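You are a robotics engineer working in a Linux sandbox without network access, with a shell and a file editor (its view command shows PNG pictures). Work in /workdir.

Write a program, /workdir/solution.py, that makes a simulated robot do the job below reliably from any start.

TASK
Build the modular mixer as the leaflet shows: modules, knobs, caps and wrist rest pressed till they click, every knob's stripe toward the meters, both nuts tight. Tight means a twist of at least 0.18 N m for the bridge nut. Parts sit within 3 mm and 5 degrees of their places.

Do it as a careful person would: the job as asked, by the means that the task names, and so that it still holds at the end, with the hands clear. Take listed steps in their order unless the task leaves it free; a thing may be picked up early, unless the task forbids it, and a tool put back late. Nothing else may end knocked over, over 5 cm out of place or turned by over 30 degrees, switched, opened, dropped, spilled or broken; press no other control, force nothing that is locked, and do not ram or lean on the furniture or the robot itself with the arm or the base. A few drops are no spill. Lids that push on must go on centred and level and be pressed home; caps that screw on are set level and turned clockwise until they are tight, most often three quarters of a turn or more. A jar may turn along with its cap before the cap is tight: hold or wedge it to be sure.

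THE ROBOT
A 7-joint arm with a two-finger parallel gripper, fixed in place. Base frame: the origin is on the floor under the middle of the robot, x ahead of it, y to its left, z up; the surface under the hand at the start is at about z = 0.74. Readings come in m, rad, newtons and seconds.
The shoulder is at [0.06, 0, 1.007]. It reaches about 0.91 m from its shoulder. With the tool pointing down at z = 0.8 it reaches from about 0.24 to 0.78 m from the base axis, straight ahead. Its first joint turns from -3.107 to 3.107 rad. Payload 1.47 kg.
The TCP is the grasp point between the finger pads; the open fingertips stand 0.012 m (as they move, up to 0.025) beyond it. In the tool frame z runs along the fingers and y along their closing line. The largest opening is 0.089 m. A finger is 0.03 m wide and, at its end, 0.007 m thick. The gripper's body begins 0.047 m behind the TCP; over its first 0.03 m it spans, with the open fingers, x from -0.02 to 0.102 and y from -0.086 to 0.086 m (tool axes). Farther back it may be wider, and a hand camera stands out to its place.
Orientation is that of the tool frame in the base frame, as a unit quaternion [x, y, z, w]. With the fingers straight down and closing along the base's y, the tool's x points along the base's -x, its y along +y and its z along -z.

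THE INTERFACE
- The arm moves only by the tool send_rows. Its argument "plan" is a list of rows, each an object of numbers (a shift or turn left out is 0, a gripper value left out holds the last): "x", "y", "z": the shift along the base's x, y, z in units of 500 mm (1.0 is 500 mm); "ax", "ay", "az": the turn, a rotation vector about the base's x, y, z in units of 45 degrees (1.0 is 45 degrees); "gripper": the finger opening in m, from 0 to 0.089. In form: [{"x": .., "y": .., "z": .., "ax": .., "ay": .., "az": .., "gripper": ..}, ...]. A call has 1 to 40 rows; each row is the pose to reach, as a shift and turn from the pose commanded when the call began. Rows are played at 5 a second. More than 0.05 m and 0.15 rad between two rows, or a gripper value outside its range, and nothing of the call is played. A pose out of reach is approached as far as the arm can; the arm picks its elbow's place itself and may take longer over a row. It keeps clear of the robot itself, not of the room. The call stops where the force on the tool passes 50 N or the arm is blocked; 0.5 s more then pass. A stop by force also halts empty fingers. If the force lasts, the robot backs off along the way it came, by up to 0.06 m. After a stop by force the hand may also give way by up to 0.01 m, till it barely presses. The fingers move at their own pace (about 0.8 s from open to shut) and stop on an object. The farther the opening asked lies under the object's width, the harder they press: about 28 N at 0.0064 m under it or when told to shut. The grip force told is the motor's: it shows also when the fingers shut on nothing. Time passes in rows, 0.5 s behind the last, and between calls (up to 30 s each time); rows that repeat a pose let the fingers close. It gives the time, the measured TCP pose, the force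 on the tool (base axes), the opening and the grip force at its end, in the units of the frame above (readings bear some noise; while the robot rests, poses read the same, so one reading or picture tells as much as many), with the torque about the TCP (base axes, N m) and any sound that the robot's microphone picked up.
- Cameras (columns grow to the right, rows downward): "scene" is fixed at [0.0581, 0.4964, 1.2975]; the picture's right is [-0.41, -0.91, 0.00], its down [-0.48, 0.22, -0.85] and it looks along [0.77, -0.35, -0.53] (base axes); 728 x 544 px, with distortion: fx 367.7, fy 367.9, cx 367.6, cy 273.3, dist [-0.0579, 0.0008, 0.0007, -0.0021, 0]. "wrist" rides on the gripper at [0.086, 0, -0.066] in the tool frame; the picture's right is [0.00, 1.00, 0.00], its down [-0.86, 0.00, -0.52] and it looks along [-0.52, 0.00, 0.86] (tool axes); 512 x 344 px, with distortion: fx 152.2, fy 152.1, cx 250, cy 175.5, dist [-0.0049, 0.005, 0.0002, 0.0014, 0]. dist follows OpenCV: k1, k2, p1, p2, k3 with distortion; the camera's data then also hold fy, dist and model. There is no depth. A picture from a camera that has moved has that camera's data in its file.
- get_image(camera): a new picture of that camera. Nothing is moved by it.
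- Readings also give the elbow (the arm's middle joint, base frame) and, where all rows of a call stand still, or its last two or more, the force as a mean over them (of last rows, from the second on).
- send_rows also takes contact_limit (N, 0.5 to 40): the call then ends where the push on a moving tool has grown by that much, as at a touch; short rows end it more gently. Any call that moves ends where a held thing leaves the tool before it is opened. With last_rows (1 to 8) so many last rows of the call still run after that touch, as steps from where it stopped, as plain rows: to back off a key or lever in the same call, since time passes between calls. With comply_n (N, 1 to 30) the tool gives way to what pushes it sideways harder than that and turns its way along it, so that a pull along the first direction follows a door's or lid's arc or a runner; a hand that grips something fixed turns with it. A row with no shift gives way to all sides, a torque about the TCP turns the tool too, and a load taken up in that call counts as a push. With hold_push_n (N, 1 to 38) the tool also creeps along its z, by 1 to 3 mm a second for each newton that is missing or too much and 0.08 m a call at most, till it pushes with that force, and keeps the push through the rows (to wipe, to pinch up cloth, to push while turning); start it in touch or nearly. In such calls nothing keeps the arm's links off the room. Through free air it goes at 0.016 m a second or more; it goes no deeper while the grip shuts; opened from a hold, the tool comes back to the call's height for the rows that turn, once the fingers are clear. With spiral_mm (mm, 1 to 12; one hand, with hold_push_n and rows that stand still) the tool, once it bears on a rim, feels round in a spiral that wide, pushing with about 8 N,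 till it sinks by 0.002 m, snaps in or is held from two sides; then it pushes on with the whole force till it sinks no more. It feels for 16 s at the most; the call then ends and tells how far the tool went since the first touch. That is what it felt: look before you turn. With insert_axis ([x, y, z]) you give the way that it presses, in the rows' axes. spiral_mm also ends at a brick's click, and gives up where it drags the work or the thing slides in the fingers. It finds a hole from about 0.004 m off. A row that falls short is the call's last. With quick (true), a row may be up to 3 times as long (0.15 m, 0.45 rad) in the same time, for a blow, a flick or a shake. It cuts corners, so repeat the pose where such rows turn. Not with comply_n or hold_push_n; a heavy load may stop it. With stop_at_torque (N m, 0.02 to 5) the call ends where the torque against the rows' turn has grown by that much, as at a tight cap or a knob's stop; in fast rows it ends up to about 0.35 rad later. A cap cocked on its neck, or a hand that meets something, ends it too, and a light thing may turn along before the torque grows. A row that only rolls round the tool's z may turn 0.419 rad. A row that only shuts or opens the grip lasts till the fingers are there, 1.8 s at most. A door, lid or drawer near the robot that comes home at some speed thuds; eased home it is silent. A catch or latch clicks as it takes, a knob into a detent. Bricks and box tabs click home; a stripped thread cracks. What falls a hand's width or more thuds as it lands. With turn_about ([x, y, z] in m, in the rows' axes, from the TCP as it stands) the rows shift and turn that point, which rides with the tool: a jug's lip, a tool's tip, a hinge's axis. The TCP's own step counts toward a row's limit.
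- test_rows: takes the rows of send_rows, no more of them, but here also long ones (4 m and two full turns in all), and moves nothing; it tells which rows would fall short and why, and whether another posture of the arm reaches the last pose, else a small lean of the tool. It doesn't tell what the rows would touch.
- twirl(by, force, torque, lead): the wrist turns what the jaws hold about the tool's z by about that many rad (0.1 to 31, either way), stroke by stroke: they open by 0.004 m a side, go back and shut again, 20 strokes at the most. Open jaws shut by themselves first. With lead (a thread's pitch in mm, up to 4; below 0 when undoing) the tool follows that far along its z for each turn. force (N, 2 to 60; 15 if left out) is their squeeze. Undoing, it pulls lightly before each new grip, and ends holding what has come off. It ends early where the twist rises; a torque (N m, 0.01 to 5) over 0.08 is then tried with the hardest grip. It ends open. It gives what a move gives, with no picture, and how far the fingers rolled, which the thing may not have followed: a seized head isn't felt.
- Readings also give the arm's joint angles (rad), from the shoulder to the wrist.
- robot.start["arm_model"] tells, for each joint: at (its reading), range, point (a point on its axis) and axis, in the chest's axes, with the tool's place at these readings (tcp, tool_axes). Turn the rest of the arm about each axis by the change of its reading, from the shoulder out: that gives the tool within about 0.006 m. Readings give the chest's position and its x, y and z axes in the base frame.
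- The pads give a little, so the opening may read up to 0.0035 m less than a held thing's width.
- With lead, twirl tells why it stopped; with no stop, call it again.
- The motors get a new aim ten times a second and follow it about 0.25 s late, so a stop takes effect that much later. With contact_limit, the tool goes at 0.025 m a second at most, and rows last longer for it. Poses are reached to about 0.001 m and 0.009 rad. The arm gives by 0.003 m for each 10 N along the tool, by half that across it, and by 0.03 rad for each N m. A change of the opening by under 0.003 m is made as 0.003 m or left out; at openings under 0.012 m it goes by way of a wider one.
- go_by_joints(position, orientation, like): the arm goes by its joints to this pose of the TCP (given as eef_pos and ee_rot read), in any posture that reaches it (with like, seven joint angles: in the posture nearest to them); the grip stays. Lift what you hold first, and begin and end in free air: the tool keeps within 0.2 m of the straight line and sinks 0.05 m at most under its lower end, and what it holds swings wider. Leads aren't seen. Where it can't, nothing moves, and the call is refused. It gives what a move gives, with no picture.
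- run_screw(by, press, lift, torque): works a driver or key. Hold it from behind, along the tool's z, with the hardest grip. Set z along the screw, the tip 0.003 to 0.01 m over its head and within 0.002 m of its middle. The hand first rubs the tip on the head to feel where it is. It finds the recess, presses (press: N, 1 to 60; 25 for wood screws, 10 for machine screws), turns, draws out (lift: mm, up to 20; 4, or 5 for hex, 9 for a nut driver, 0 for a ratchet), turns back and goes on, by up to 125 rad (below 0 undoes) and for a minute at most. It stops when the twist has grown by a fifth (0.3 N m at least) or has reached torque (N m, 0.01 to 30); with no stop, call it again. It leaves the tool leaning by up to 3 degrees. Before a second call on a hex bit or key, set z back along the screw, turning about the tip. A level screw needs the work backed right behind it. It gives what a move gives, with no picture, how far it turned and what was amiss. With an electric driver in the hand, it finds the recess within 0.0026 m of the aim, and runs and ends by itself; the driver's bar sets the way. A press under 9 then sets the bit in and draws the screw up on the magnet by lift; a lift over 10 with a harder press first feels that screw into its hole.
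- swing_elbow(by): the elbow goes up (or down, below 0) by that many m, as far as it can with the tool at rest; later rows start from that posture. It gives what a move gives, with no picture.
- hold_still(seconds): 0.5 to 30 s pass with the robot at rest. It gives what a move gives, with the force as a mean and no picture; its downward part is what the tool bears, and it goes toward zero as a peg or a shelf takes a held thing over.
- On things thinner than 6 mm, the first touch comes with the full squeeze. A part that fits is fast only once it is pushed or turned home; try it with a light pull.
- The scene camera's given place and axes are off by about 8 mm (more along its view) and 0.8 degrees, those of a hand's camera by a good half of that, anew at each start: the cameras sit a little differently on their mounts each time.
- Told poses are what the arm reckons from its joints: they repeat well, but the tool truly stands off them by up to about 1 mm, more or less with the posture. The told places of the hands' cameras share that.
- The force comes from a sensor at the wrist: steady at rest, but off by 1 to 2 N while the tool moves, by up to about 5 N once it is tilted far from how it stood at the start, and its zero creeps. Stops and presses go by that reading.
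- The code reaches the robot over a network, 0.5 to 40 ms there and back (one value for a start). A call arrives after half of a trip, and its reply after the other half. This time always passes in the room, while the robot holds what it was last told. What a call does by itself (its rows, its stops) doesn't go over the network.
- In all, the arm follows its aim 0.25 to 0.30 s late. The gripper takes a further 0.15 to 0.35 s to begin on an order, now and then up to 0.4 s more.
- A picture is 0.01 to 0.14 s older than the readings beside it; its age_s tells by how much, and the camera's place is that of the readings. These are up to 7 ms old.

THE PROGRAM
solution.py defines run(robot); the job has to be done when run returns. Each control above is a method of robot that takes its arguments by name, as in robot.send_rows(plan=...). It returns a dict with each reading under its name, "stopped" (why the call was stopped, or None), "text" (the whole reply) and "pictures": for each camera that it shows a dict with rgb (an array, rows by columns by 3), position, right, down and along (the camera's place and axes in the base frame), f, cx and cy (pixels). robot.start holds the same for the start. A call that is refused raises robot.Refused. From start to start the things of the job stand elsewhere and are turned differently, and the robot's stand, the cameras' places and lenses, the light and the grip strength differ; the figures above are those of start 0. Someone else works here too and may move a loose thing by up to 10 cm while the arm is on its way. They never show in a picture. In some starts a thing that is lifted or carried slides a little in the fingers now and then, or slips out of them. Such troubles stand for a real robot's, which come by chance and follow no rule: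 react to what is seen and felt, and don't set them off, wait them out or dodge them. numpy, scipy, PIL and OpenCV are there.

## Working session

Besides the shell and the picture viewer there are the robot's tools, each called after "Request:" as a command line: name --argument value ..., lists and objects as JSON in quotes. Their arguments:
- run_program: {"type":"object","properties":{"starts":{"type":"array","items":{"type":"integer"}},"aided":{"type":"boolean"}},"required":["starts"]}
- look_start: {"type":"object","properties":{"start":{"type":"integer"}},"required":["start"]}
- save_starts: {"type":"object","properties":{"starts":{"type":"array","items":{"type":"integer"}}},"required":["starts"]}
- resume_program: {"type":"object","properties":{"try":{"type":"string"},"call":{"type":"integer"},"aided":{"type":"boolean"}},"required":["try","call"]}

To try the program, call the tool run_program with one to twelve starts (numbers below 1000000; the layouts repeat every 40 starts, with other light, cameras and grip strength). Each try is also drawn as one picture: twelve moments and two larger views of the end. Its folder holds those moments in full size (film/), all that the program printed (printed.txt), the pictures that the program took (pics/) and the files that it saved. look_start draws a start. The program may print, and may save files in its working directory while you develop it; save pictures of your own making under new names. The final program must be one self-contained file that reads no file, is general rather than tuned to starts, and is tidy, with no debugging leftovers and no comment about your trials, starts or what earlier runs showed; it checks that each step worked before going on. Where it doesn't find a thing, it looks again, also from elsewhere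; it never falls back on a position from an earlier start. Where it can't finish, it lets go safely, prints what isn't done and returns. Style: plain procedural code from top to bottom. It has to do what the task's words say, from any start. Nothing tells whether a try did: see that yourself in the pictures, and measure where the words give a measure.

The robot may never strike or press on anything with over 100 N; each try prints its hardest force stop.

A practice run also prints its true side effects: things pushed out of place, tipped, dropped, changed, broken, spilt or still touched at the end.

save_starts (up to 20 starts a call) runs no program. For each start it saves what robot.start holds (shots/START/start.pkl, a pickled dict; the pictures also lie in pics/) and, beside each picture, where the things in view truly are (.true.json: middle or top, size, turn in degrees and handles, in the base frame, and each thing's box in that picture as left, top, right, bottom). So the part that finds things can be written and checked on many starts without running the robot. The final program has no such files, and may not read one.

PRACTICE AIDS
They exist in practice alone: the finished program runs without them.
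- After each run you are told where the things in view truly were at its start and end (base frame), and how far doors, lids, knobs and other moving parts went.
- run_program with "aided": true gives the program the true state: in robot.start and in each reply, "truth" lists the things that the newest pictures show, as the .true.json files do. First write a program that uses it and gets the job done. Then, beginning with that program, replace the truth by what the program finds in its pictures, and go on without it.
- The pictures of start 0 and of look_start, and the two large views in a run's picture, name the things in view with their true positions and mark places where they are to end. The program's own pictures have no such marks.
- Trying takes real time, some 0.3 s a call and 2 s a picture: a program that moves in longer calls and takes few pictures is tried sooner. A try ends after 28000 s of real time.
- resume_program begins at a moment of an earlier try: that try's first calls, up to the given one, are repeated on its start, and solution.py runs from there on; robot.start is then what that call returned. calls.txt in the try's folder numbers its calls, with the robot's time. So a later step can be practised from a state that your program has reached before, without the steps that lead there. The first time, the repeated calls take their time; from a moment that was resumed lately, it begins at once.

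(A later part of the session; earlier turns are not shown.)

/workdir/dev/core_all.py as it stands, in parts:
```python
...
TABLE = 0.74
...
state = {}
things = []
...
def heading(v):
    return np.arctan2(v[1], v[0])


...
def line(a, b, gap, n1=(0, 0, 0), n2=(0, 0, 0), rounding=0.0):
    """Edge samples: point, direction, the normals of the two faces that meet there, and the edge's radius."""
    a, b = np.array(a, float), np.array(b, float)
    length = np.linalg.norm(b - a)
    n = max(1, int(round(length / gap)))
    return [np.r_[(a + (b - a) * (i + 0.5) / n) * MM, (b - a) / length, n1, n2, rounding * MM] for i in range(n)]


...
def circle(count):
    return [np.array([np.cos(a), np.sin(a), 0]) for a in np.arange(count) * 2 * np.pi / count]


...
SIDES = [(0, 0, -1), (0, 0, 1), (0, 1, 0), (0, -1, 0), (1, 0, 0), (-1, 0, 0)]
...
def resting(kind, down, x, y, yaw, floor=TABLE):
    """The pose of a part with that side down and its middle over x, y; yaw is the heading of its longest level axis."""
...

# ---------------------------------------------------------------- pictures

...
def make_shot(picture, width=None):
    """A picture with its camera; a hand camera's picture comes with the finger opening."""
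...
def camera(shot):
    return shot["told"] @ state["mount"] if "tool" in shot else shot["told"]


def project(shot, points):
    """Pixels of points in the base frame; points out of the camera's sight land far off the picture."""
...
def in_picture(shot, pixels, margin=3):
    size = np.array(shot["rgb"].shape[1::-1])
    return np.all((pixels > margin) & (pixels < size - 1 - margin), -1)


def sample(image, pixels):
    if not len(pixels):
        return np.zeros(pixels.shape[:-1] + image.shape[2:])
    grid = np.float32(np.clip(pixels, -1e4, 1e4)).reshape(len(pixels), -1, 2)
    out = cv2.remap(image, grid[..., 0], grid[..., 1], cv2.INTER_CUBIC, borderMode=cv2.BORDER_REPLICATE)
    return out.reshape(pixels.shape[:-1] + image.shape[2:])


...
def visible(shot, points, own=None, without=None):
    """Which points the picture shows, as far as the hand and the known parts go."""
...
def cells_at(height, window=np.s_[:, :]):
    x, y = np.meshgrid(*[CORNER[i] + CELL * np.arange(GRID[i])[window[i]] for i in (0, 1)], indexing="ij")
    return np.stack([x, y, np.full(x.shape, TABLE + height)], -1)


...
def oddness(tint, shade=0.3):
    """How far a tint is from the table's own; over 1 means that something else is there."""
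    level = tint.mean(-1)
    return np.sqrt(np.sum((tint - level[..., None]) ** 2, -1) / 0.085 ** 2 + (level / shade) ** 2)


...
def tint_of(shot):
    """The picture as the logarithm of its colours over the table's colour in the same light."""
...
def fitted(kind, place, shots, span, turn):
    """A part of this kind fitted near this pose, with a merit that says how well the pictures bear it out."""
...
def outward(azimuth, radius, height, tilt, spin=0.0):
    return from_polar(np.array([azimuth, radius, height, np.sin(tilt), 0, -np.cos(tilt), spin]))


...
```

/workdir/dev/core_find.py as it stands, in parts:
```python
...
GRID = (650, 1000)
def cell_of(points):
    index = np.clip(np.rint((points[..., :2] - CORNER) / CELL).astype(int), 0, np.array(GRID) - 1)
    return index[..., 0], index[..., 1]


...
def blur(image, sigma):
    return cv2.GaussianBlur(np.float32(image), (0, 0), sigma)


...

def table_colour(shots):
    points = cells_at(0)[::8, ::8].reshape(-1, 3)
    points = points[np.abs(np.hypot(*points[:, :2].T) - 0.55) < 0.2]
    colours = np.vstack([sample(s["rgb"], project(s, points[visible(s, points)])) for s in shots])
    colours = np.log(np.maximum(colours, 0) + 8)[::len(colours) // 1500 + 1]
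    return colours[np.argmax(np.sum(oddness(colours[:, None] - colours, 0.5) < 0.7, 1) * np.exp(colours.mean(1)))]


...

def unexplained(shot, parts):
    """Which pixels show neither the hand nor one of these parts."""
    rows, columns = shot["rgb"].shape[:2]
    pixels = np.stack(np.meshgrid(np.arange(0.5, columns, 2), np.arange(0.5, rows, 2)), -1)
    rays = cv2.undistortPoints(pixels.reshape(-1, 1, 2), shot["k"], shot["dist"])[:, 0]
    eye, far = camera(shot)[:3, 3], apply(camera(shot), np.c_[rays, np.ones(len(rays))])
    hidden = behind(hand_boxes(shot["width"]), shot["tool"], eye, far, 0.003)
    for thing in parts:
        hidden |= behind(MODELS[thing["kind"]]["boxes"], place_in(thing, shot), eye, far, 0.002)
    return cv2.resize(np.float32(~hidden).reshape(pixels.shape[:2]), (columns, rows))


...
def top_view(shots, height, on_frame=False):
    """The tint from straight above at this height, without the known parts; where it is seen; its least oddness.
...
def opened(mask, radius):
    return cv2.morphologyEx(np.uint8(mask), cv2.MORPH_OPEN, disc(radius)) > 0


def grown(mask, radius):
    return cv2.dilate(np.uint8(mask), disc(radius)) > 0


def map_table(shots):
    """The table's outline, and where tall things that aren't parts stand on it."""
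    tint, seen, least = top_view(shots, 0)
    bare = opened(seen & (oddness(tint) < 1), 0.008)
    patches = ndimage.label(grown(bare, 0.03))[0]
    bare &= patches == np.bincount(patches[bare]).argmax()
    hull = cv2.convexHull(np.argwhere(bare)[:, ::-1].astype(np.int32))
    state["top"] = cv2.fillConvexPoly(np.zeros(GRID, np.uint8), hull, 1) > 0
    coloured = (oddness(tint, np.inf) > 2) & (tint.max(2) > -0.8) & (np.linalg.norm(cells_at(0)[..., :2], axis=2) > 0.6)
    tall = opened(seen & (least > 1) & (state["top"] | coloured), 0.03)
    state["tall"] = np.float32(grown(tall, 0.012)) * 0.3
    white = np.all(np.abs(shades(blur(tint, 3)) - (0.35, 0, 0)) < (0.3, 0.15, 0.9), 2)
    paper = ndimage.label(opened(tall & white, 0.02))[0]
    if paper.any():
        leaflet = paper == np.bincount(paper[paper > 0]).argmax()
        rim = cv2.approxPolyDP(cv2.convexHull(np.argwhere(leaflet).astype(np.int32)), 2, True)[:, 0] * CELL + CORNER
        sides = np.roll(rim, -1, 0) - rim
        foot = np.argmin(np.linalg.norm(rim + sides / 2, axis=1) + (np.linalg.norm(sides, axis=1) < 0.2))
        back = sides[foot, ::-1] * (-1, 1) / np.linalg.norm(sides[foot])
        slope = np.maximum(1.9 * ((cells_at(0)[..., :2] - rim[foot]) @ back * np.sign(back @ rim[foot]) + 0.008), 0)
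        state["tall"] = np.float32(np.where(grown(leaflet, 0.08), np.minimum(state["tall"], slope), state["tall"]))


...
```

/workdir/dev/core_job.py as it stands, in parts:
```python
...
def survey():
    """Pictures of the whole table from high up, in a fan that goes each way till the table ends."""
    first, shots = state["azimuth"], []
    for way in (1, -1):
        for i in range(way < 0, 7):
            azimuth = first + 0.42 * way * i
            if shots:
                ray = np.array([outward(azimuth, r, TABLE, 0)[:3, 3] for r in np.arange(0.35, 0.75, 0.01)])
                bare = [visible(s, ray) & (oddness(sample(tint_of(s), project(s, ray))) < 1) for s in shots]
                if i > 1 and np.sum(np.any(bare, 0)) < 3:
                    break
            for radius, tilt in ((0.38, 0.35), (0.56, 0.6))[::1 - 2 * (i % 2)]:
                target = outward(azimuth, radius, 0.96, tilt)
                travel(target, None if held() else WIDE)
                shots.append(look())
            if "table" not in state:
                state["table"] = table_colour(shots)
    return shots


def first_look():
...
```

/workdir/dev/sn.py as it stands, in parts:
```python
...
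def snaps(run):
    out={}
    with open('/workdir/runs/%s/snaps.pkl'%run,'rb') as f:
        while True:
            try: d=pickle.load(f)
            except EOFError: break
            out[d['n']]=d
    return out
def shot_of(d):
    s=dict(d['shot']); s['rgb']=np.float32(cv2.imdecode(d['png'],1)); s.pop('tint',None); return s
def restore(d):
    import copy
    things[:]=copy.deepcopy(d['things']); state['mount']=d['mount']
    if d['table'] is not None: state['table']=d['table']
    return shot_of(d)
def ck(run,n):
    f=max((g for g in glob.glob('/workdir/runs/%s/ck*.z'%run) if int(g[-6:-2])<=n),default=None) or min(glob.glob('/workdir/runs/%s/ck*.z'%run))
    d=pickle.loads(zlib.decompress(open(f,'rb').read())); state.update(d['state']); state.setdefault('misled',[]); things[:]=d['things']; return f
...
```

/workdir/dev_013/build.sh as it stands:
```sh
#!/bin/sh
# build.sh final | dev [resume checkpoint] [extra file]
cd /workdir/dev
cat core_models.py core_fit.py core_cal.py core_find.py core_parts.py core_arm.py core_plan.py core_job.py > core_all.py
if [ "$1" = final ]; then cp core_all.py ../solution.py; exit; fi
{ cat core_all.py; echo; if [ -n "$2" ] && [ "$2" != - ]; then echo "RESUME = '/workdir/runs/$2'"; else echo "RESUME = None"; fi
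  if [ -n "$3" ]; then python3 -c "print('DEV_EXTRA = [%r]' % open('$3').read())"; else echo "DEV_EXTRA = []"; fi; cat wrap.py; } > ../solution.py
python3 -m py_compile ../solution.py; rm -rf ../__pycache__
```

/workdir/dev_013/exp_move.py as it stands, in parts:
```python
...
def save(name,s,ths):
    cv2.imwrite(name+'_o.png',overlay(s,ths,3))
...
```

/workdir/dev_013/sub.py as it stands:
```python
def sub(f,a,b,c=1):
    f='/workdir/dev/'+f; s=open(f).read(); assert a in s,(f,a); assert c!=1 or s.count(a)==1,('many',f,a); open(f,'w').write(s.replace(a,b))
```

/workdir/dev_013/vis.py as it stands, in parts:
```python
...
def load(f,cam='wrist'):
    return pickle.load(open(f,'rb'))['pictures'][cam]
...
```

View /workdir/v/t.png

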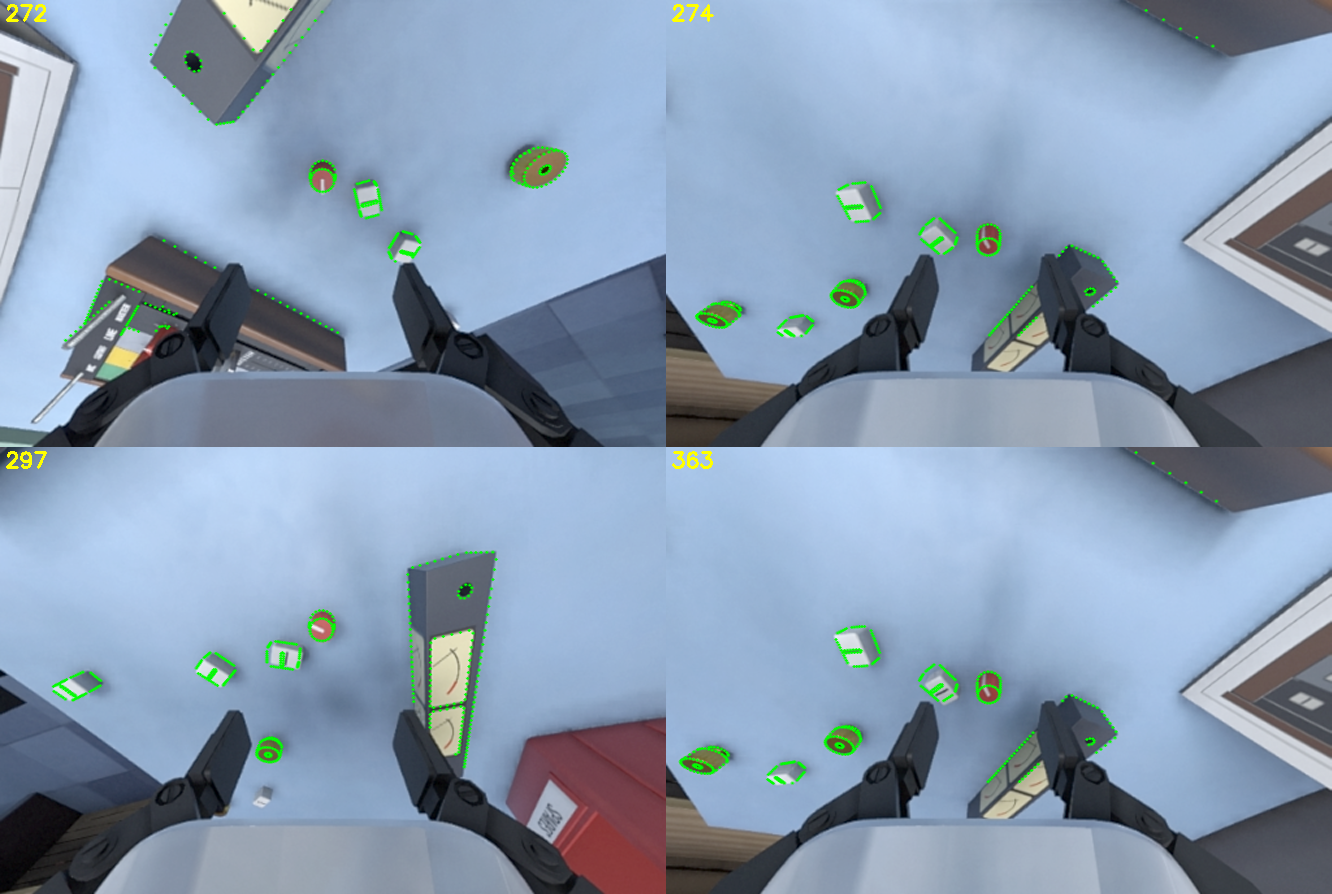

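```bash
cd /workdir; export OMP_NUM_THREADS=1; cat > /tmp/a.py <<'E'
exec(open('/workdir/dev/sn.py').read())
import re
for run in sys.argv[1:]:
    S=snaps(run)
    for l in open('/workdir/runs/%s/log.txt'%run):
        m=re.match(r'confirm @(\d+) nut(\d+)\S* True \S+ \(([^|]*)\|([^)]*)\)',l)
        if m and int(m[1]) in S:
            s=restore(S[int(m[1])]); things[int(m[2])]['pose']=None; p=np.array(m[3].split(),float)/1e3
            r=[fitted('nut',resting('nut',d,p[0],p[1],0),[s],0.005,0.4)['merit'] for d in SIDES[:2]]
            e=camera(s)[:3,3]-p
            print(run,m[1],m[4],'angle %.0f'%np.degrees(np.arctan2(np.hypot(*e[:2]),e[2])),np.round(r,2))
E
python3 /tmp/a.py 019_start140 019_start146 019_start141 019_start162; python3 dev/sn.py 0.66 019_start160 $(grep -c xx /dev/null >/dev/null; python3 - <<'E'
exec(open('/workdir/dev/sn.py').read())
S=snaps('019_start160'); print(' '.join('%dr'%n for n in sorted(S)[:20:2]+sorted(S)[20::3]))
E
)
```

```text
019_start140 478 0.0 -0.0 -0.0 angle 17 [0.89 0.61]
019_start140 480 0.0 -0.0 0.0 angle 34 [0.92 0.58]
019_start140 496 -0.0 -0.0 0.0 angle 14 [0.84 0.77]
019_start140 500 0.0 0.0 -0.0 angle 17 [0.86 0.5 ]
019_start140 502 0.0 0.0 -0.0 angle 34 [0.91 0.58]
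019_start140 519 -0.0 0.0 -0.0 angle 17 [0.92 0.47]
019_start140 521 -0.0 0.0 0.0 angle 17 [0.94 0.49]
019_start140 523 -0.0 0.0 0.0 angle 34 [0.91 0.57]
019_start140 546 -0.0 0.0 0.0 angle 17 [0.79 0.7 ]
019_start140 548 -0.0 0.0 0.0 angle 25 [0.65 0.71]
019_start140 558 -0.0 -0.0 0.0 angle 17 [0.78 0.69]
019_start140 560 -0.0 -0.0 0.0 angle 33 [0.72 0.82]
019_start146 413 -0.0 0.0 0.0 angle 18 [0.89 0.51]
019_start146 415 -0.0 0.0 -0.0 angle 34 [0.83 0.42]
019_start146 437 -0.0 0.0 0.0 angle 18 [0.89 0.52]
019_start146 439 0.0 0.0 0.0 angle 34 [0.86 0.41]
019_start146 455 -0.0 0.0 -0.0 angle 18 [0.87 0.5 ]
019_start146 457 -0.0 0.0 -0.0 angle 17 [0.89 0.48]
019_start146 459 -0.0 0.0 0.0 angle 34 [0.83 0.56]
019_start146 475 -0.0 0.0 -0.0 angle 17 [0.87 0.5 ]
019_start146 477 -0.0 0.0 -0.0 angle 17 [0.89 0.48]
019_start146 479 0.0 0.0 -0.0 angle 34 [0.85 0.55]
019_start141 463 -0.0 0.0 -0.0 angle 17 [0.85 0.49]
019_start141 465 -0.0 0.0 -0.0 angle 33 [0.77 0.5 ]
019_start141 487 -0.0 -0.0 -0.0 angle 17 [0.88 0.53]
019_start141 489 0.0 0.0 0.0 angle 33 [0.79 0.55]
019_start162 457 0.0 0.0 0.0 angle 14 [0.93 0.48]
019_start162 459 0.0 0.0 0.0 angle 32 [0.87 0.38]
019_start162 481 -0.0 -0.0 0.0 angle 5 [1.01 0.51]
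019_start162 483 0.0 -0.0 -0.0 angle 23 [0.84 0.41]
019_start162 493 -0.0 -0.0 0.0 angle 13 [0.94 0.49]
019_start162 495 0.0 -0.0 0.0 angle 31 [0.86 0.45]
```

View /workdir/v/t.png

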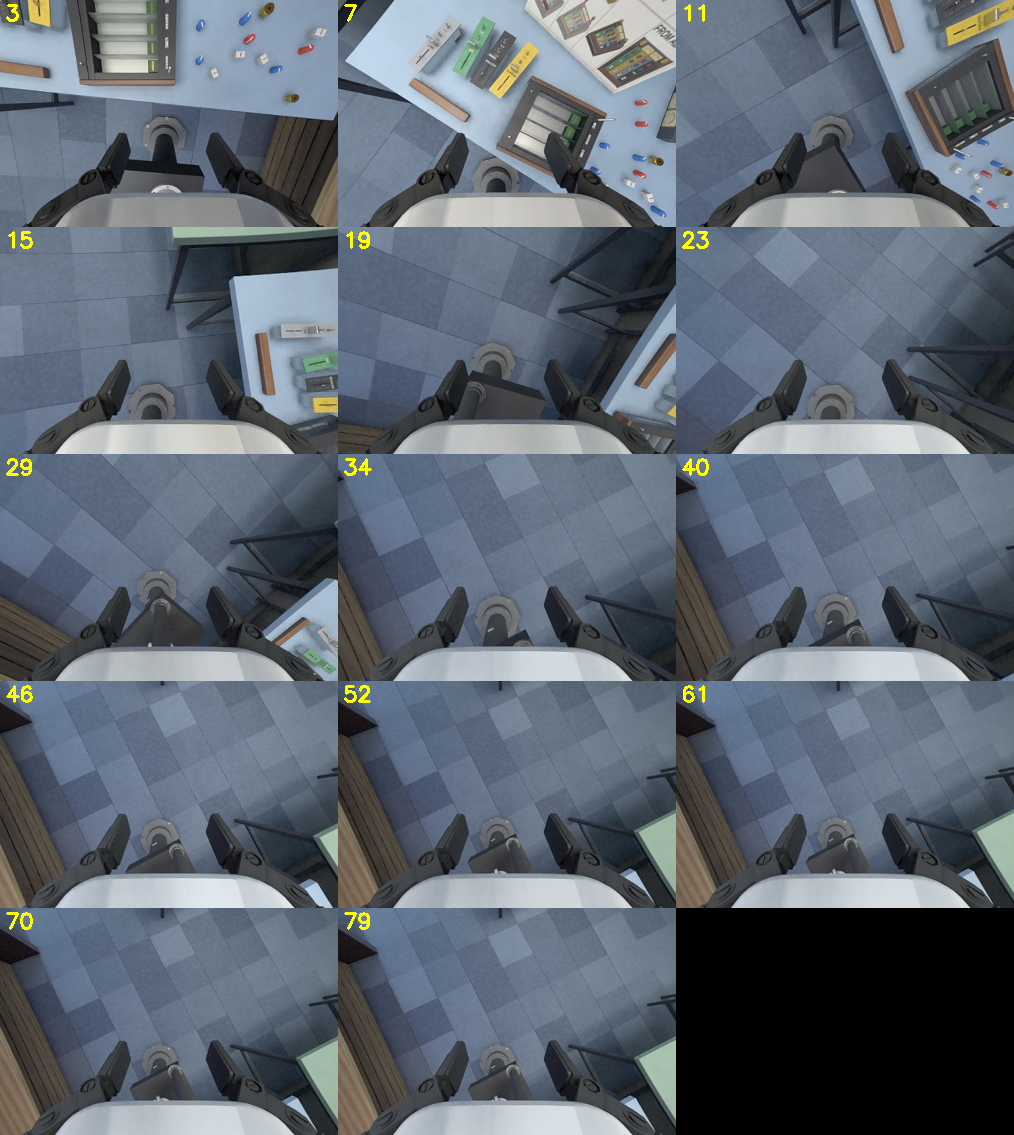

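```bash
cd /workdir; export OMP_NUM_THREADS=1; cat > /tmp/a.py <<'E'
exec(open('/workdir/dev/sn.py').read())
ims=[]
for k in range(40):
    st=pickle.load(open('/workdir/shots/%d/start.pkl'%k,'rb')); state['mount']=np.eye(4); things[:]=[]
    s=make_shot(st['pictures']['wrist'],st['width']); p=np.array(st['eef_pos']); p[2]=TABLE
    im=np.uint8(s['rgb'])[...,::-1].copy()
    for r in (0.003,0.12):
        for q in project(s,p+r*np.array(circle(40))): cv2.circle(im,tuple(int(v) for v in q),2,(0,0,255),-1)
    cv2.putText(im,'%d r%.2f a%.2f'%(k,np.hypot(*p[:2]),heading(p)),(5,335),0,1.1,(0,255,255),3)
    ims.append(cv2.resize(im,None,fx=0.36,fy=0.36,interpolation=cv2.INTER_AREA))
cv2.imwrite('/workdir/v/t.png',np.vstack([np.hstack(ims[i:i+8]) for i in range(0,40,8)]))
E
python3 /tmp/a.py
```

```text
(no output)
```

View /workdir/v/t.png

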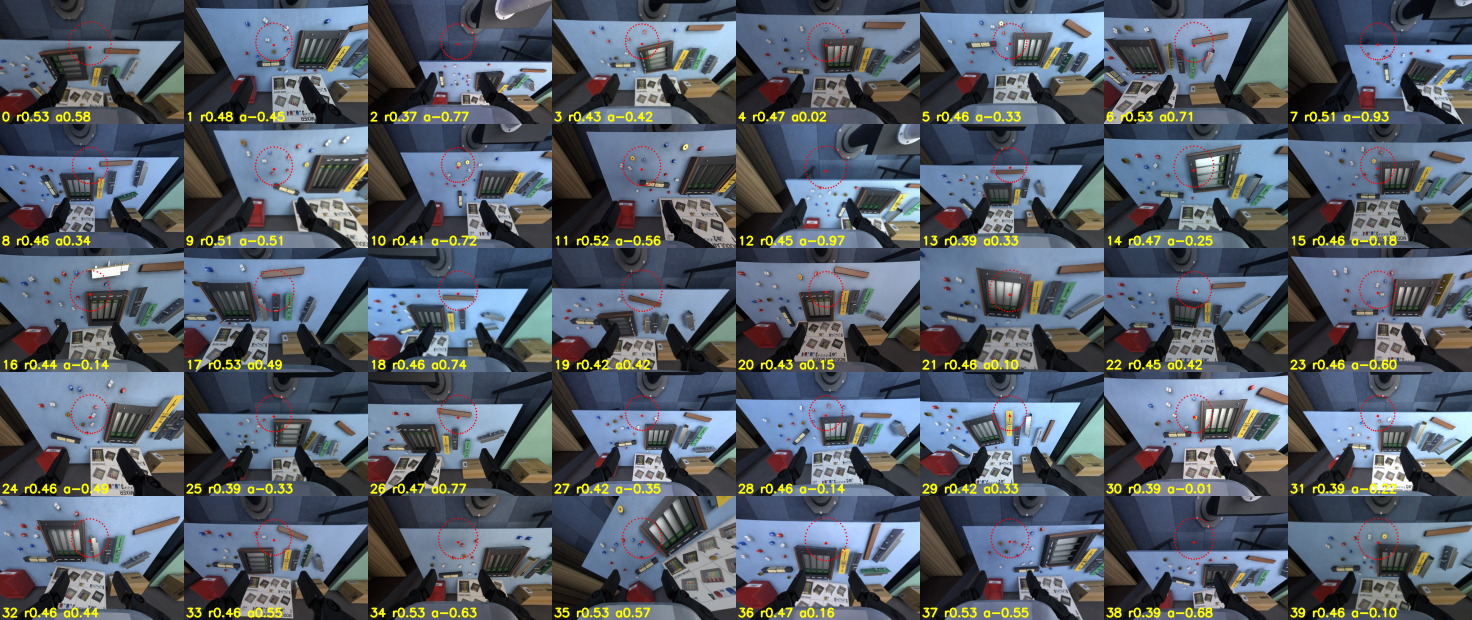

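```bash
cd /workdir; export OMP_NUM_THREADS=1; cat > /tmp/a.py <<'E'
exec(open('/workdir/dev/sn.py').read())
def first(run,k):
    out=[]
    with open('/workdir/runs/%s/snaps.pkl'%run,'rb') as f:
        for i in range(k): out.append(pickle.load(f))
    return out
res=[]
for run in sorted(glob.glob('/workdir/runs/01[4589]_*')):
    run=run.split('/')[-1]
    try: D=first(run,4)
    except Exception as e: print(run,e); continue
    try: ck(run,0); true=state['table']
    except ValueError: true=np.log(np.array([135,170,212.])+8)
    things[:]=[]; state['mount']=np.eye(4); shots=[shot_of(d) for d in D[:2]]; row=[]
    for lo,hi in ((0.35,0.75),(0.45,0.8),(0.5,0.9)):
        points=cells_at(0)[::8,::8].reshape(-1,3); r=np.hypot(*points[:,:2].T); points=points[(r>lo)&(r<hi)]
        c=np.vstack([sample(s['rgb'],project(s,points[visible(s,points)])) for s in shots]); c=np.log(np.maximum(c,0)+8)[::len(c)//1500+1]
        n=np.sum(oddness(c[:,None]-c,0.5)<0.7,1); good=oddness(c-true,0.33)<1
        for p in (1,3,4):
            w=n*np.exp(p*c.mean(1)); row.append(w[good].max()/w[~good].max())
    res.append(row); 
    if min(row[1],row[4])<1.5: print(run,np.round(row,1))
print(len(res),np.round(np.min(res,0),2))
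E
python3 /tmp/a.py
```

```text
014_start63 [1.6 1.5 1.4 1.7 1.6 1.5 1.6 1.7 1.6]
018_start148 [1.6 4.1 6.9 1.5 1.1 1.  1.5 1.1 1.1]
019_start140 [1.8 1.5 1.3 1.7 1.5 1.3 1.9 1.5 1.4]
019_start160 [1.  1.  1.  1.  1.  0.9 1.  1.  0.9]
019_start163 [1.5 1.3 1.2 1.5 1.2 1.2 1.6 1.3 1.3]
48 [1.   1.04 1.   1.01 1.01 0.94 1.01 1.   0.94]
```

```bash
cd /workdir; export OMP_NUM_THREADS=1; python3 - <<'E'
s=open('/tmp/a.py').read()
s=s.replace("good=oddness(c-true,0.33)<1","good=oddness(c-true,0.45)<1.3")
s=s.replace("row.append(w[good].max()/w[~good].max())","row.append(w[good].max()/w[oddness(c-c[np.where(good,w,0).argmax()],0.33)>1.4].max()); dv.append((c[w.argmax()]-true).mean())")
s=s.replace("row=[]","row=[]; dv=[]").replace("print(run,np.round(row,1))","print(run,np.round(row,1),np.round(dv,2))").replace("<1.5:","<2.5 or max(np.abs(dv))>0.25:")
open('/tmp/a.py','w').write(s)
E
python3 /tmp/a.py
```

```text
014_start0 [1.6 2.4 3.8 2.  2.7 3.2 1.9 3.1 3.5] [-0.07  0.05  0.05 -0.02  0.05  0.15 -0.02  0.04  0.15]
014_start63 [2.6 2.3 2.1 3.1 2.8 2.6 2.4 1.9 1.7] [0.   0.01 0.01 0.   0.01 0.01 0.   0.   0.  ]
019_start163 [2.2 1.9 1.7 2.  1.8 2.8 2.6 1.9 2.6] [-0.03  0.08  0.08  0.01  0.08  0.13 -0.03  0.04  0.12]
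48 [1.44 1.91 1.7  1.47 1.82 1.81 1.75 1.8  1.41]
```

```bash
cd /workdir; export OMP_NUM_THREADS=1; cat > /tmp/b.py <<'E'
exec(open('/workdir/dev/sn.py').read())
S=snaps('019_start160'); ns=sorted(S); things[:]=[]; state['mount']=np.eye(4)
print([ (n,None if S[n]['table'] is None else np.round(np.exp(S[n]['table'])-8)) for n in ns[:4]+ns[-1:]])
state['table']=S[ns[3]]['table']; ims=[]
for n in ns[:9]:
    s=shot_of(S[n]); o=oddness(tint_of(s)); im=np.uint8(s['rgb'])[...,::-1].copy(); im[o<1,2]=255
    print(n, s['rgb'][150:200,20:70].mean((0,1)).round(), s['rgb'][60:80,400:420].mean((0,1)).round())
    ims.append(cv2.resize(im,None,fx=0.66,fy=0.66))
cv2.imwrite('/workdir/v/t.png',np.vstack([np.hstack(ims[i:i+3]) for i in range(0,9,3)]))
E
python3 /tmp/b.py
```

```text
[(3, None), (5, None), (7, array([111., 132., 156.], dtype=float32)), (9, array([111., 132., 156.], dtype=float32)), (79, array([ 91., 108., 130.], dtype=float32))]
3 [60. 72. 87.] [110. 133. 160.]
5 [111. 136. 141.] [ 96. 113. 138.]
7 [ 84.  99. 119.] [78. 75. 75.]
9 [ 76.  90. 109.] [33. 34. 36.]
11 [ 67.  80. 100.] [92. 98. 90.]
13 [ 70.  84. 103.] [116. 141. 157.]
15 [ 73.  87. 108.] [72. 85. 96.]
17 [60. 73. 97.] [123. 148. 176.]
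19 [59. 73. 98.] [15. 21. 28.]
```

View /workdir/v/t.png

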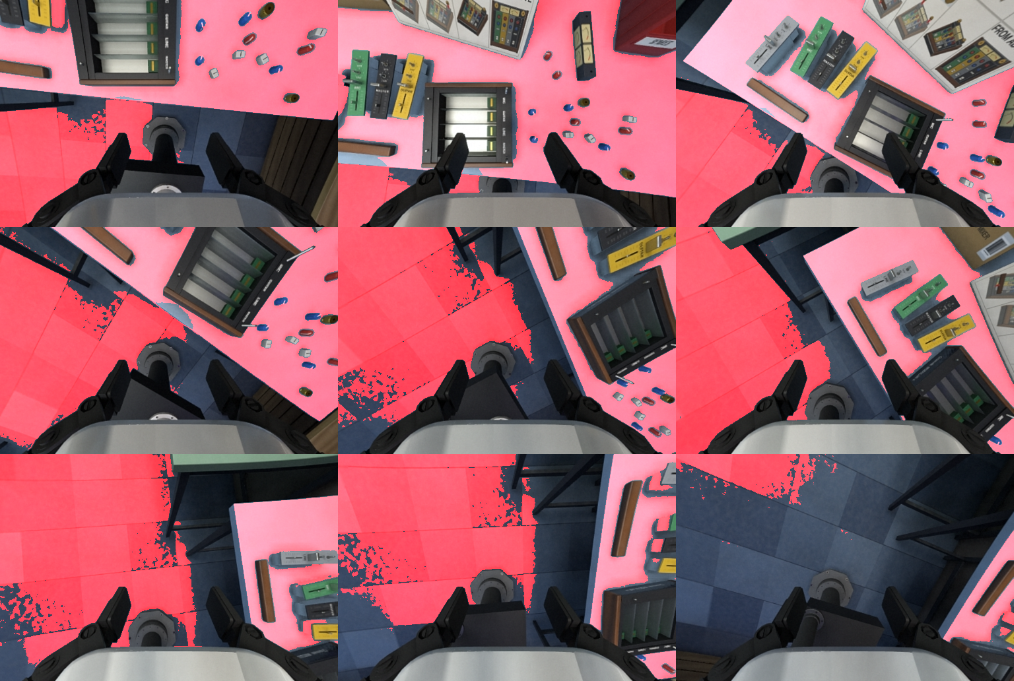

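```bash
cd /workdir; cat > /tmp/e3.py <<'E'
exec(open('/workdir/dev/sub.py').read())
s=open('/workdir/dev/core_find.py').read()
a=s.index('def table_colour(shots):'); b=s.index('def unexplained(')
s=s[:a]+'''def table_colour(shots, where):
    """The colour that is both common and bright in these cells, as its logarithm."""
    points = cells_at(0)[::8, ::8][where[::8, ::8]]
    colours = np.vstack([sample(s["rgb"], project(s, points[visible(s, points)])) for s in shots])
    colours = np.log(np.maximum(colours, 0) + 8)[::len(colours) // 1500 + 1]
    return colours[np.argmax(np.sum(oddness(colours[:, None] - colours, 0.5) < 0.7, 1) * np.exp(2 * colours.mean(1)))]


def radii():
    return np.linalg.norm(cells_at(0)[..., :2], axis=2)


def patches_of(shot, step):
    """The picture's logarithm at a quarter of its size; its patches that have the table's colour and no step of this
    size, by number; and which of them shows at every fourth cell."""
    small = cv2.resize(np.log(blur(shot["rgb"], 0.6) + 8), None, fx=0.25, fy=0.25, interpolation=cv2.INTER_AREA)
    patches = ndimage.label(cv2.morphologyEx(small, cv2.MORPH_GRADIENT, np.ones((3, 3))).max(2) < step)[0]
    seeds = np.bincount(patches.ravel(), (oddness(small - state["table"], 0.33) < 1).ravel())
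    patches *= (seeds > 0.1 * np.bincount(patches.ravel()) + 2)[patches]
    cells, eye = cells_at(0, np.s_[::4, ::4]), camera(shot)[:3, 3]
    pixels = project(shot, cells)
    seen = in_picture(shot, pixels) & (eye[2] - TABLE > 0.35 * np.linalg.norm(cells - eye, axis=2))
    pixels = np.int32((pixels + 0.5) / 4) * seen[..., None]
    return small, patches, patches[pixels[..., 1], pixels[..., 0]] * seen


def table_outline(shots):
    """The cells of the table: round the widest bright patch and all that overlap it. The floor's patches never do."""
    views, within = [patches_of(shot, 0.09) for shot in shots], np.abs(radii()[::4, ::4] - 0.55) < 0.2
    weights = [np.bincount(cells[within], minlength=patches.max() + 1)[1:]
               * np.exp(3 * ndimage.mean(small.mean(2), patches, np.arange(1, patches.max() + 1))) for small, patches, cells in views]
    best = np.argmax([np.nanmax(w, initial=0) for w in weights])
    bare = views[best][2] == np.nanargmax(weights[best]) + 1
    for _ in range(4):
        hull = cv2.convexHull(np.int32(np.argwhere(ndimage.binary_opening(bare, np.ones((3, 3))))[:, ::-1] * 4))
        top = cv2.fillConvexPoly(np.zeros(GRID, np.uint8), hull, 1) > 0
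        inner = ndimage.binary_erosion(top[::4, ::4], iterations=4)
        for _, patches, cells in views:
            bare |= (cells > 0) & (np.bincount(cells[inner], minlength=patches.max() + 1) > 8)[cells]
    return top


def tint_of(shot):
    """The picture as the logarithm of its colours over the table's colour in the same light."""
    if "tint" not in shot:
        small, patches, cells = patches_of(shot, 0.13)
        on, off = (np.bincount(cells[where[::4, ::4]], minlength=patches.max() + 1) for where in (state["top"], ~state["top"]))
        smooth, field = (patches > 0) & (on >= 0.1 * off)[patches], state["table"]
        for shade in (0.5, 0.4, 0.3, 0.3, 0.3, 0.3):
            bare = ((oddness(small - field, shade) < 1) & smooth)[..., None]
            sums = np.concatenate([small * bare, bare], 2)
            sums = blur(sums, 2.5) + 0.05 * blur(sums, 10) + 1e-4 * np.r_[state["table"], 1]
            field = sums[..., :3] / sums[..., 3:]
        shot["tint"] = np.float32(np.log(blur(shot["rgb"], 0.6) + 8) - cv2.resize(field, shot["rgb"].shape[1::-1]))
    return shot["tint"]


'''+s[b:]
open('/workdir/dev/core_find.py','w').write(s)
sub('core_find.py','''    tint, seen, least = top_view(shots, 0)
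    bare = opened(seen & (oddness(tint) < 1), 0.008)
    patches = ndimage.label(grown(bare, 0.03))[0]
    bare &= patches == np.bincount(patches[bare]).argmax()
    hull = cv2.convexHull(np.argwhere(bare)[:, ::-1].astype(np.int32))
    state["top"] = cv2.fillConvexPoly(np.zeros(GRID, np.uint8), hull, 1) > 0
    coloured = (oddness(tint, np.inf) > 2) & (tint.max(2) > -0.8) & (np.linalg.norm(cells_at(0)[..., :2], axis=2) > 0.6)
''','''    state["top"] = table_outline(shots)
    tint, seen, least = top_view(shots, 0)
    coloured = (oddness(tint, np.inf) > 2) & (tint.max(2) > -0.8) & (radii() > 0.6)
''')
sub('core_job.py','''            if shots:
                ray = np.array([outward(azimuth, r, TABLE, 0)[:3, 3] for r in np.arange(0.35, 0.75, 0.01)])
                bare = [visible(s, ray) & (oddness(sample(tint_of(s), project(s, ray))) < 1) for s in shots]
                if i > 1 and np.sum(np.any(bare, 0)) < 3:
                    break
''','''            ray = np.outer(np.arange(0.35, 0.75, 0.01), (np.cos(azimuth), np.sin(azimuth)))
            if abs(azimuth) > 2.3 or i > 1 and np.sum(table_outline(shots)[cell_of(ray)]) < 3:
                break
''')
sub('core_job.py','''                state["table"] = table_colour(shots)
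    return shots''','''                state["table"] = table_colour(shots, np.abs(radii() - 0.6) < 0.2)
    return shots''')
sub('core_job.py','''    state["table"] = table_colour(shots)
    for shot in shots:
        shot.pop("tint", None)
''','''    state["table"] = table_colour(shots, table_outline(shots) & (radii() < 0.75))
''')
E
python3 /tmp/e3.py; sh dev/build.sh dev; export OMP_NUM_THREADS=1; cat > dev/t1.py <<'E'
exec(open('/workdir/dev/sn.py').read())
def first(run):
    out=[]
    with open('/workdir/runs/%s/snaps.pkl'%run,'rb') as f:
        while len(out)<18:
            d=pickle.load(f)
            if d['things'][0]['pose'] is not None or abs(d['shot']['tool'][2,3]-0.96)>0.01: break
            out.append(d)
    return out
ims=[]
for run in sorted(sum((glob.glob('/workdir/runs/%s*'%p) for p in sys.argv[2:]),[])):
    run=run.split('/')[-1]; D=first(run); old=np.zeros(GRID,bool); mount=np.eye(4)
    try: ck(run,0); old=state['top']; mount=state['mount']
    except ValueError: pass
    things[:]=[]; state['mount']=np.eye(4); shots=[shot_of(d) for d in D]
    state['table']=table_colour(shots[:2],np.abs(radii()-0.6)<0.2); t0=time.time(); two=table_outline(shots[:4])
    state['table']=table_colour(shots,table_outline(shots)&(radii()<0.75)); state['mount']=mount; top=table_outline(shots)
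    im=np.uint8(np.dstack([old,two,top])*[255,120,255])[::-5,::-5].copy(); cv2.putText(im,run[:3]+'_'+run[9:],(2,124),0,0.45,(0,255,0),1); ims.append(im)
    if old.any() and (abs(top.sum()/old.sum()-1)>0.12 or (top&~grown(old,0.025)).sum()>300): print(run,len(D),top.sum()/old.sum(),(top&~grown(old,0.025)).sum(),'%.1fs'%(time.time()-t0))
while len(ims)%6: ims.append(ims[0]*0)
cv2.imwrite('/workdir/v/%s.png'%sys.argv[1],np.vstack([np.hstack(ims[i:i+6]) for i in range(0,len(ims),6)]))
E
(python3 dev/t1.py ta 014 015 & python3 dev/t1.py tb 018 019; wait) 2>&1 | tail -30; python3 -c "
import cv2,numpy as np; cv2.imwrite('/workdir/v/t.png',np.vstack([cv2.imread('/workdir/v/t%s.png'%k) for k in 'ab']))"
```

```text
scipy/ndimage/_measurements.py:810: RuntimeWarning: invalid value encountered in divide
  return sum / np.asanyarray(count).astype(np.float64)
scipy/ndimage/_measurements.py:810: RuntimeWarning: invalid value encountered in divide
  return sum / np.asanyarray(count).astype(np.float64)
014_start3 10 0.8441924865457966 0 0.3s
014_start4 10 0.870104961640927 0 0.3s
014_start71 10 0.8392711305834991 0 0.3s
014_start9 12 0.8596895241050304 0 0.4s
015_start10 12 0.6707970142065977 0 0.3s
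015_start12 12 0.2946183495882731 0 0.4s
015_start15 12 0.24924399546632428 0 0.3s
015_start17 10 0.32083102169533095 0 0.3s
015_start18 12 0.26718022349640574 0 0.3s
015_start71 10 0.3370524442734508 0 0.3s
018_start140 10 0.9336266799208647 433 0.3s
018_start142 10 0.7036220035171074 0 0.3s
018_start146 10 0.1434468913321112 0 0.3s
018_start147 14 0.35138423948593633 0 0.4s
019_start140 10 0.9321279081086343 325 0.3s
019_start146 10 0.14320758625885188 0 0.3s
019_start147 14 0.355123010130246 0 0.4s
019_start163 12 0.8569840628248065 0 0.3s
019_start164 10 0.9668646309452625 2981 0.3s
```

View /workdir/v/t.png

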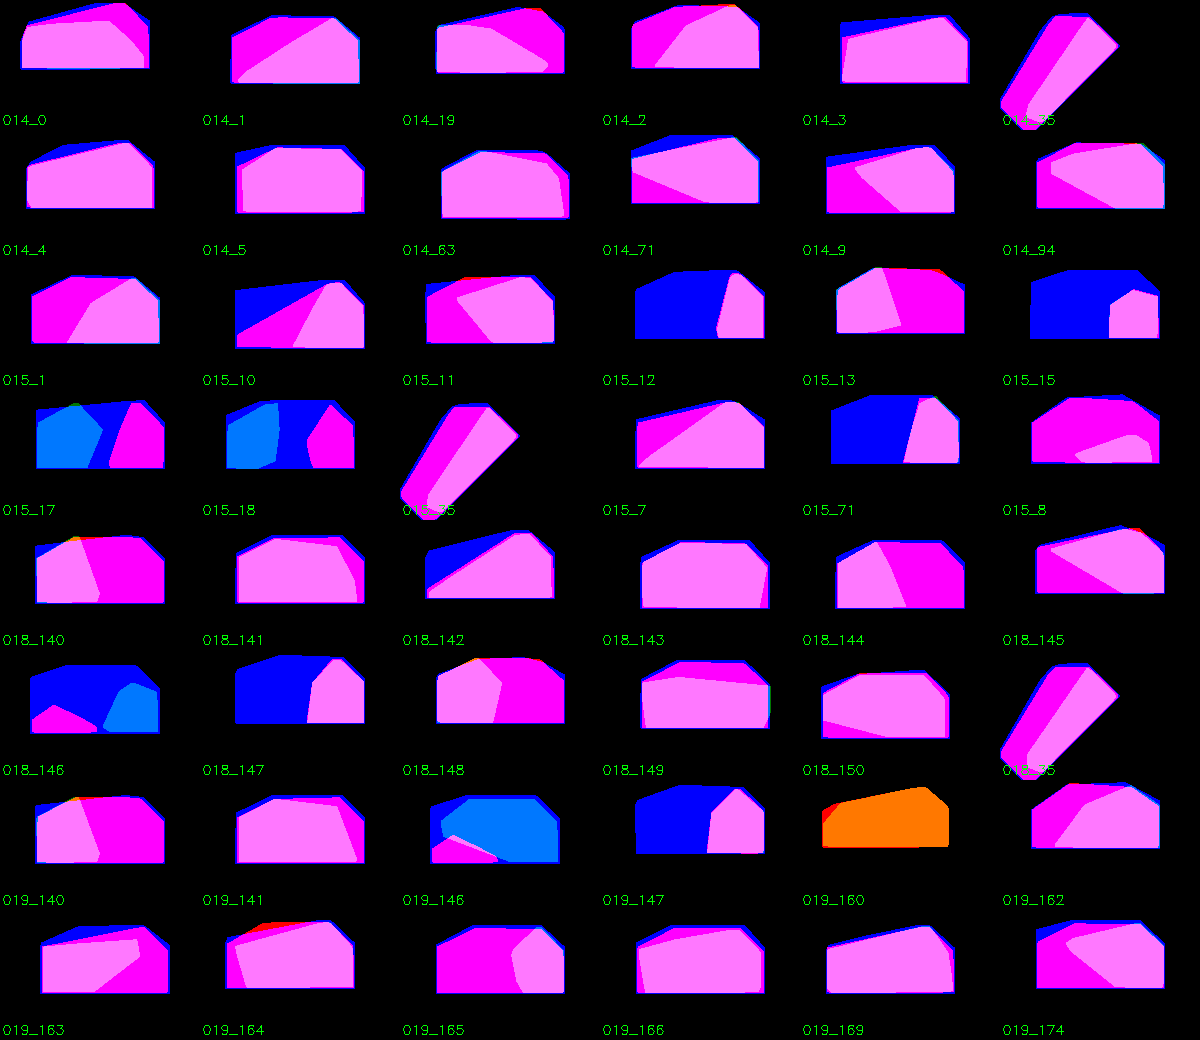

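```bash
cd /workdir; export OMP_NUM_THREADS=1; cat > /tmp/c.py <<'E'
exec(open('/workdir/dev/t1.py').read().split('ims=[]')[0])
rows=[]
for ri,run in enumerate(sorted(sum((glob.glob('/workdir/runs/%s*'%p) for p in sys.argv[2:]),[]))):
    run=run.split('/')[-1]; D=first(run); things[:]=[]; state['mount']=np.eye(4); shots=[shot_of(d) for d in D]
    try: ck(run,0); old=state['top']; things[:]=[]
    except ValueError: state['table']=table_colour(shots[:2],np.abs(radii()-0.6)<0.2); old=table_outline(shots)
    inner=old[::4,::4]; outer=~grown(old,0.03)[::4,::4]
    for s in shots:
        small,patches,cells=patches_of(s,0.13); level=small.mean(2)
        rough=np.abs(level-cv2.blur(level,(3,3))); core=patches*(cv2.erode(np.uint8(patches>0),np.ones((3,3))))
        for p in np.unique(cells[cells>0]):
            n=np.sum(cells==p); m=core==p
            if n<40 or m.sum()<15: continue
            on,off=np.sum((cells==p)&inner),np.sum((cells==p)&outer)
            rows.append((int(run[:3])*1000+int(run[9:]),n,on/n,off/n,np.percentile(level[m],80)-state['table'].mean(),np.percentile(rough[m],75),np.percentile(rough[m],30),m.sum()))
np.save('/tmp/%s.npy'%sys.argv[1],rows)
E
(python3 /tmp/c.py ra 014 015 & python3 /tmp/c.py rb 018 019; wait) 2>&1 | grep -v "Warn\|return sum" | tail; python3 - <<'E'
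import numpy as np,cv2
R=np.vstack([np.load('/tmp/ra.npy'),np.load('/tmp/rb.npy')]); im=np.full((600,1000,3),255,np.uint8)
for x in np.arange(-0.6,0.41,0.1): cv2.line(im,(int((x+0.6)*1000),0),(int((x+0.6)*1000),600),(220,220,220)); cv2.putText(im,'%.1f'%x,(int((x+0.6)*1000),595),0,0.4,(0,0,0))
for y in np.arange(0,0.015,0.002): cv2.line(im,(0,int(580-y*40000)),(1000,int(580-y*40000)),(220,220,220)); cv2.putText(im,'%.3f'%y,(0,int(580-y*40000)),0,0.4,(0,0,0))
for r in R: cv2.circle(im,(int((r[4]+0.6)*1000),int(580-r[5]*40000)),int(1+np.sqrt(r[1])/15),(0,0,255) if r[3]>0.5 else (0,150,0) if r[3]<0.05 else (255,0,0),1)
cv2.imwrite('/workdir/v/t.png',im); print(len(R),np.unique(R[R[:,3]>0.05,0],return_counts=True))
E
```

```text
1169 (array([19164.]), array([1]))
```

View /workdir/v/t.png

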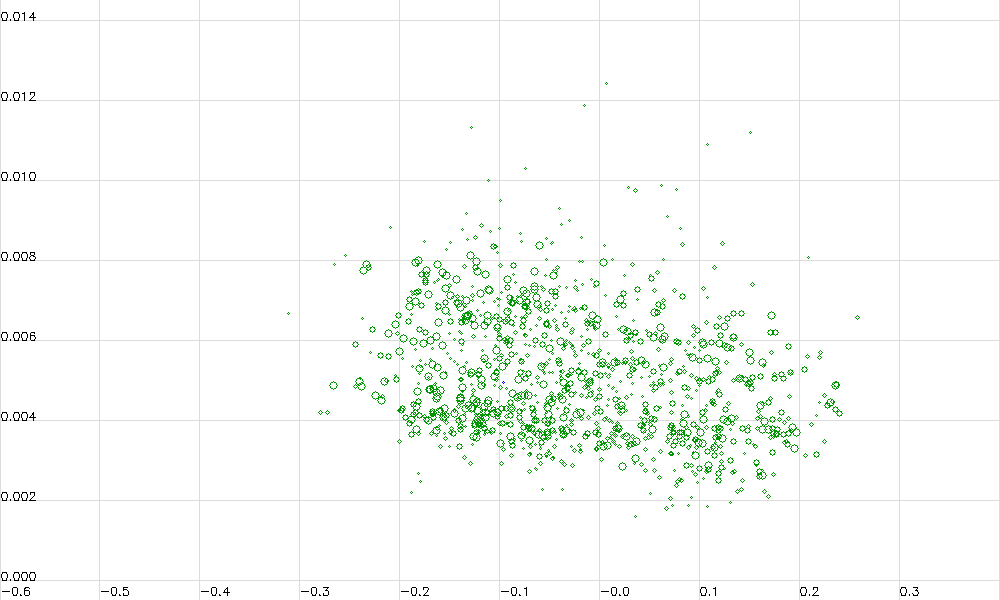

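```bash
cd /workdir; export OMP_NUM_THREADS=1; python3 - <<'E'
s=open('/tmp/c.py').read()
s=s.replace("rows=[]","""rows=[]
import inspect as I
src=open('/workdir/dev/core_find.py').read(); exec(src[src.index('def patches_of'):src.index('def table_outline')].replace('0.33','0.9').replace('def patches_of','def wide_patches'))
def second(s,m):
    g=np.log(blur(s['rgb'].mean(2),1.2)+8); r=np.abs(g-blur(g,4)); return cv2.resize(r,None,fx=0.25,fy=0.25,interpolation=cv2.INTER_AREA)
""").replace("=patches_of(s,0.13)","=wide_patches(s,0.13); r2=second(s,0)").replace("np.percentile(rough[m],75),np.percentile(rough[m],30)","np.percentile(rough[m],75),np.percentile(r2[m],75)")
s=s.replace("ck(run,0); old=state['top']; things[:]=[]","ck(run,0); old=state['top']; things[:]=[]; state['table']=table_colour(shots[:2],np.abs(radii()-0.6)<0.2)")
open('/tmp/c.py','w').write(s)
E
(python3 /tmp/c.py ra 014 015 & python3 /tmp/c.py rb 018 019; wait) 2>&1 | grep -v "Warn\|return sum" | tail; cat > /tmp/p.py <<'E'
import numpy as np,cv2
R=np.vstack([np.load('/tmp/ra.npy'),np.load('/tmp/rb.npy')]); ims=[]
for col in (5,6):
    im=np.full((450,1200,3),255,np.uint8); X=lambda x:int((x+1.1)*800); Y=lambda y:int(430-y*20000)
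    for x in np.arange(-1.1,0.41,0.1): cv2.line(im,(X(x),0),(X(x),600),(220,220,220)); cv2.putText(im,'%.1f'%x,(X(x),445),0,0.4,(0,0,0))
    for y in np.arange(0,0.022,0.002): cv2.line(im,(0,Y(y)),(1200,Y(y)),(220,220,220)); cv2.putText(im,'%.3f'%y,(0,Y(y)),0,0.4,(0,0,0))
    for r in R: cv2.circle(im,(X(r[4]),Y(r[col])),int(1+np.sqrt(r[1])/15),(255,0,255) if r[3]>0.5 and r[0]==19160 else (0,0,255) if r[3]>0.5 else (0,150,0) if r[3]<0.05 else (255,0,0),1)
    ims.append(im)
cv2.imwrite('/workdir/v/t.png',np.vstack(ims))
E
python3 /tmp/p.py
```

```text
(no output)
```

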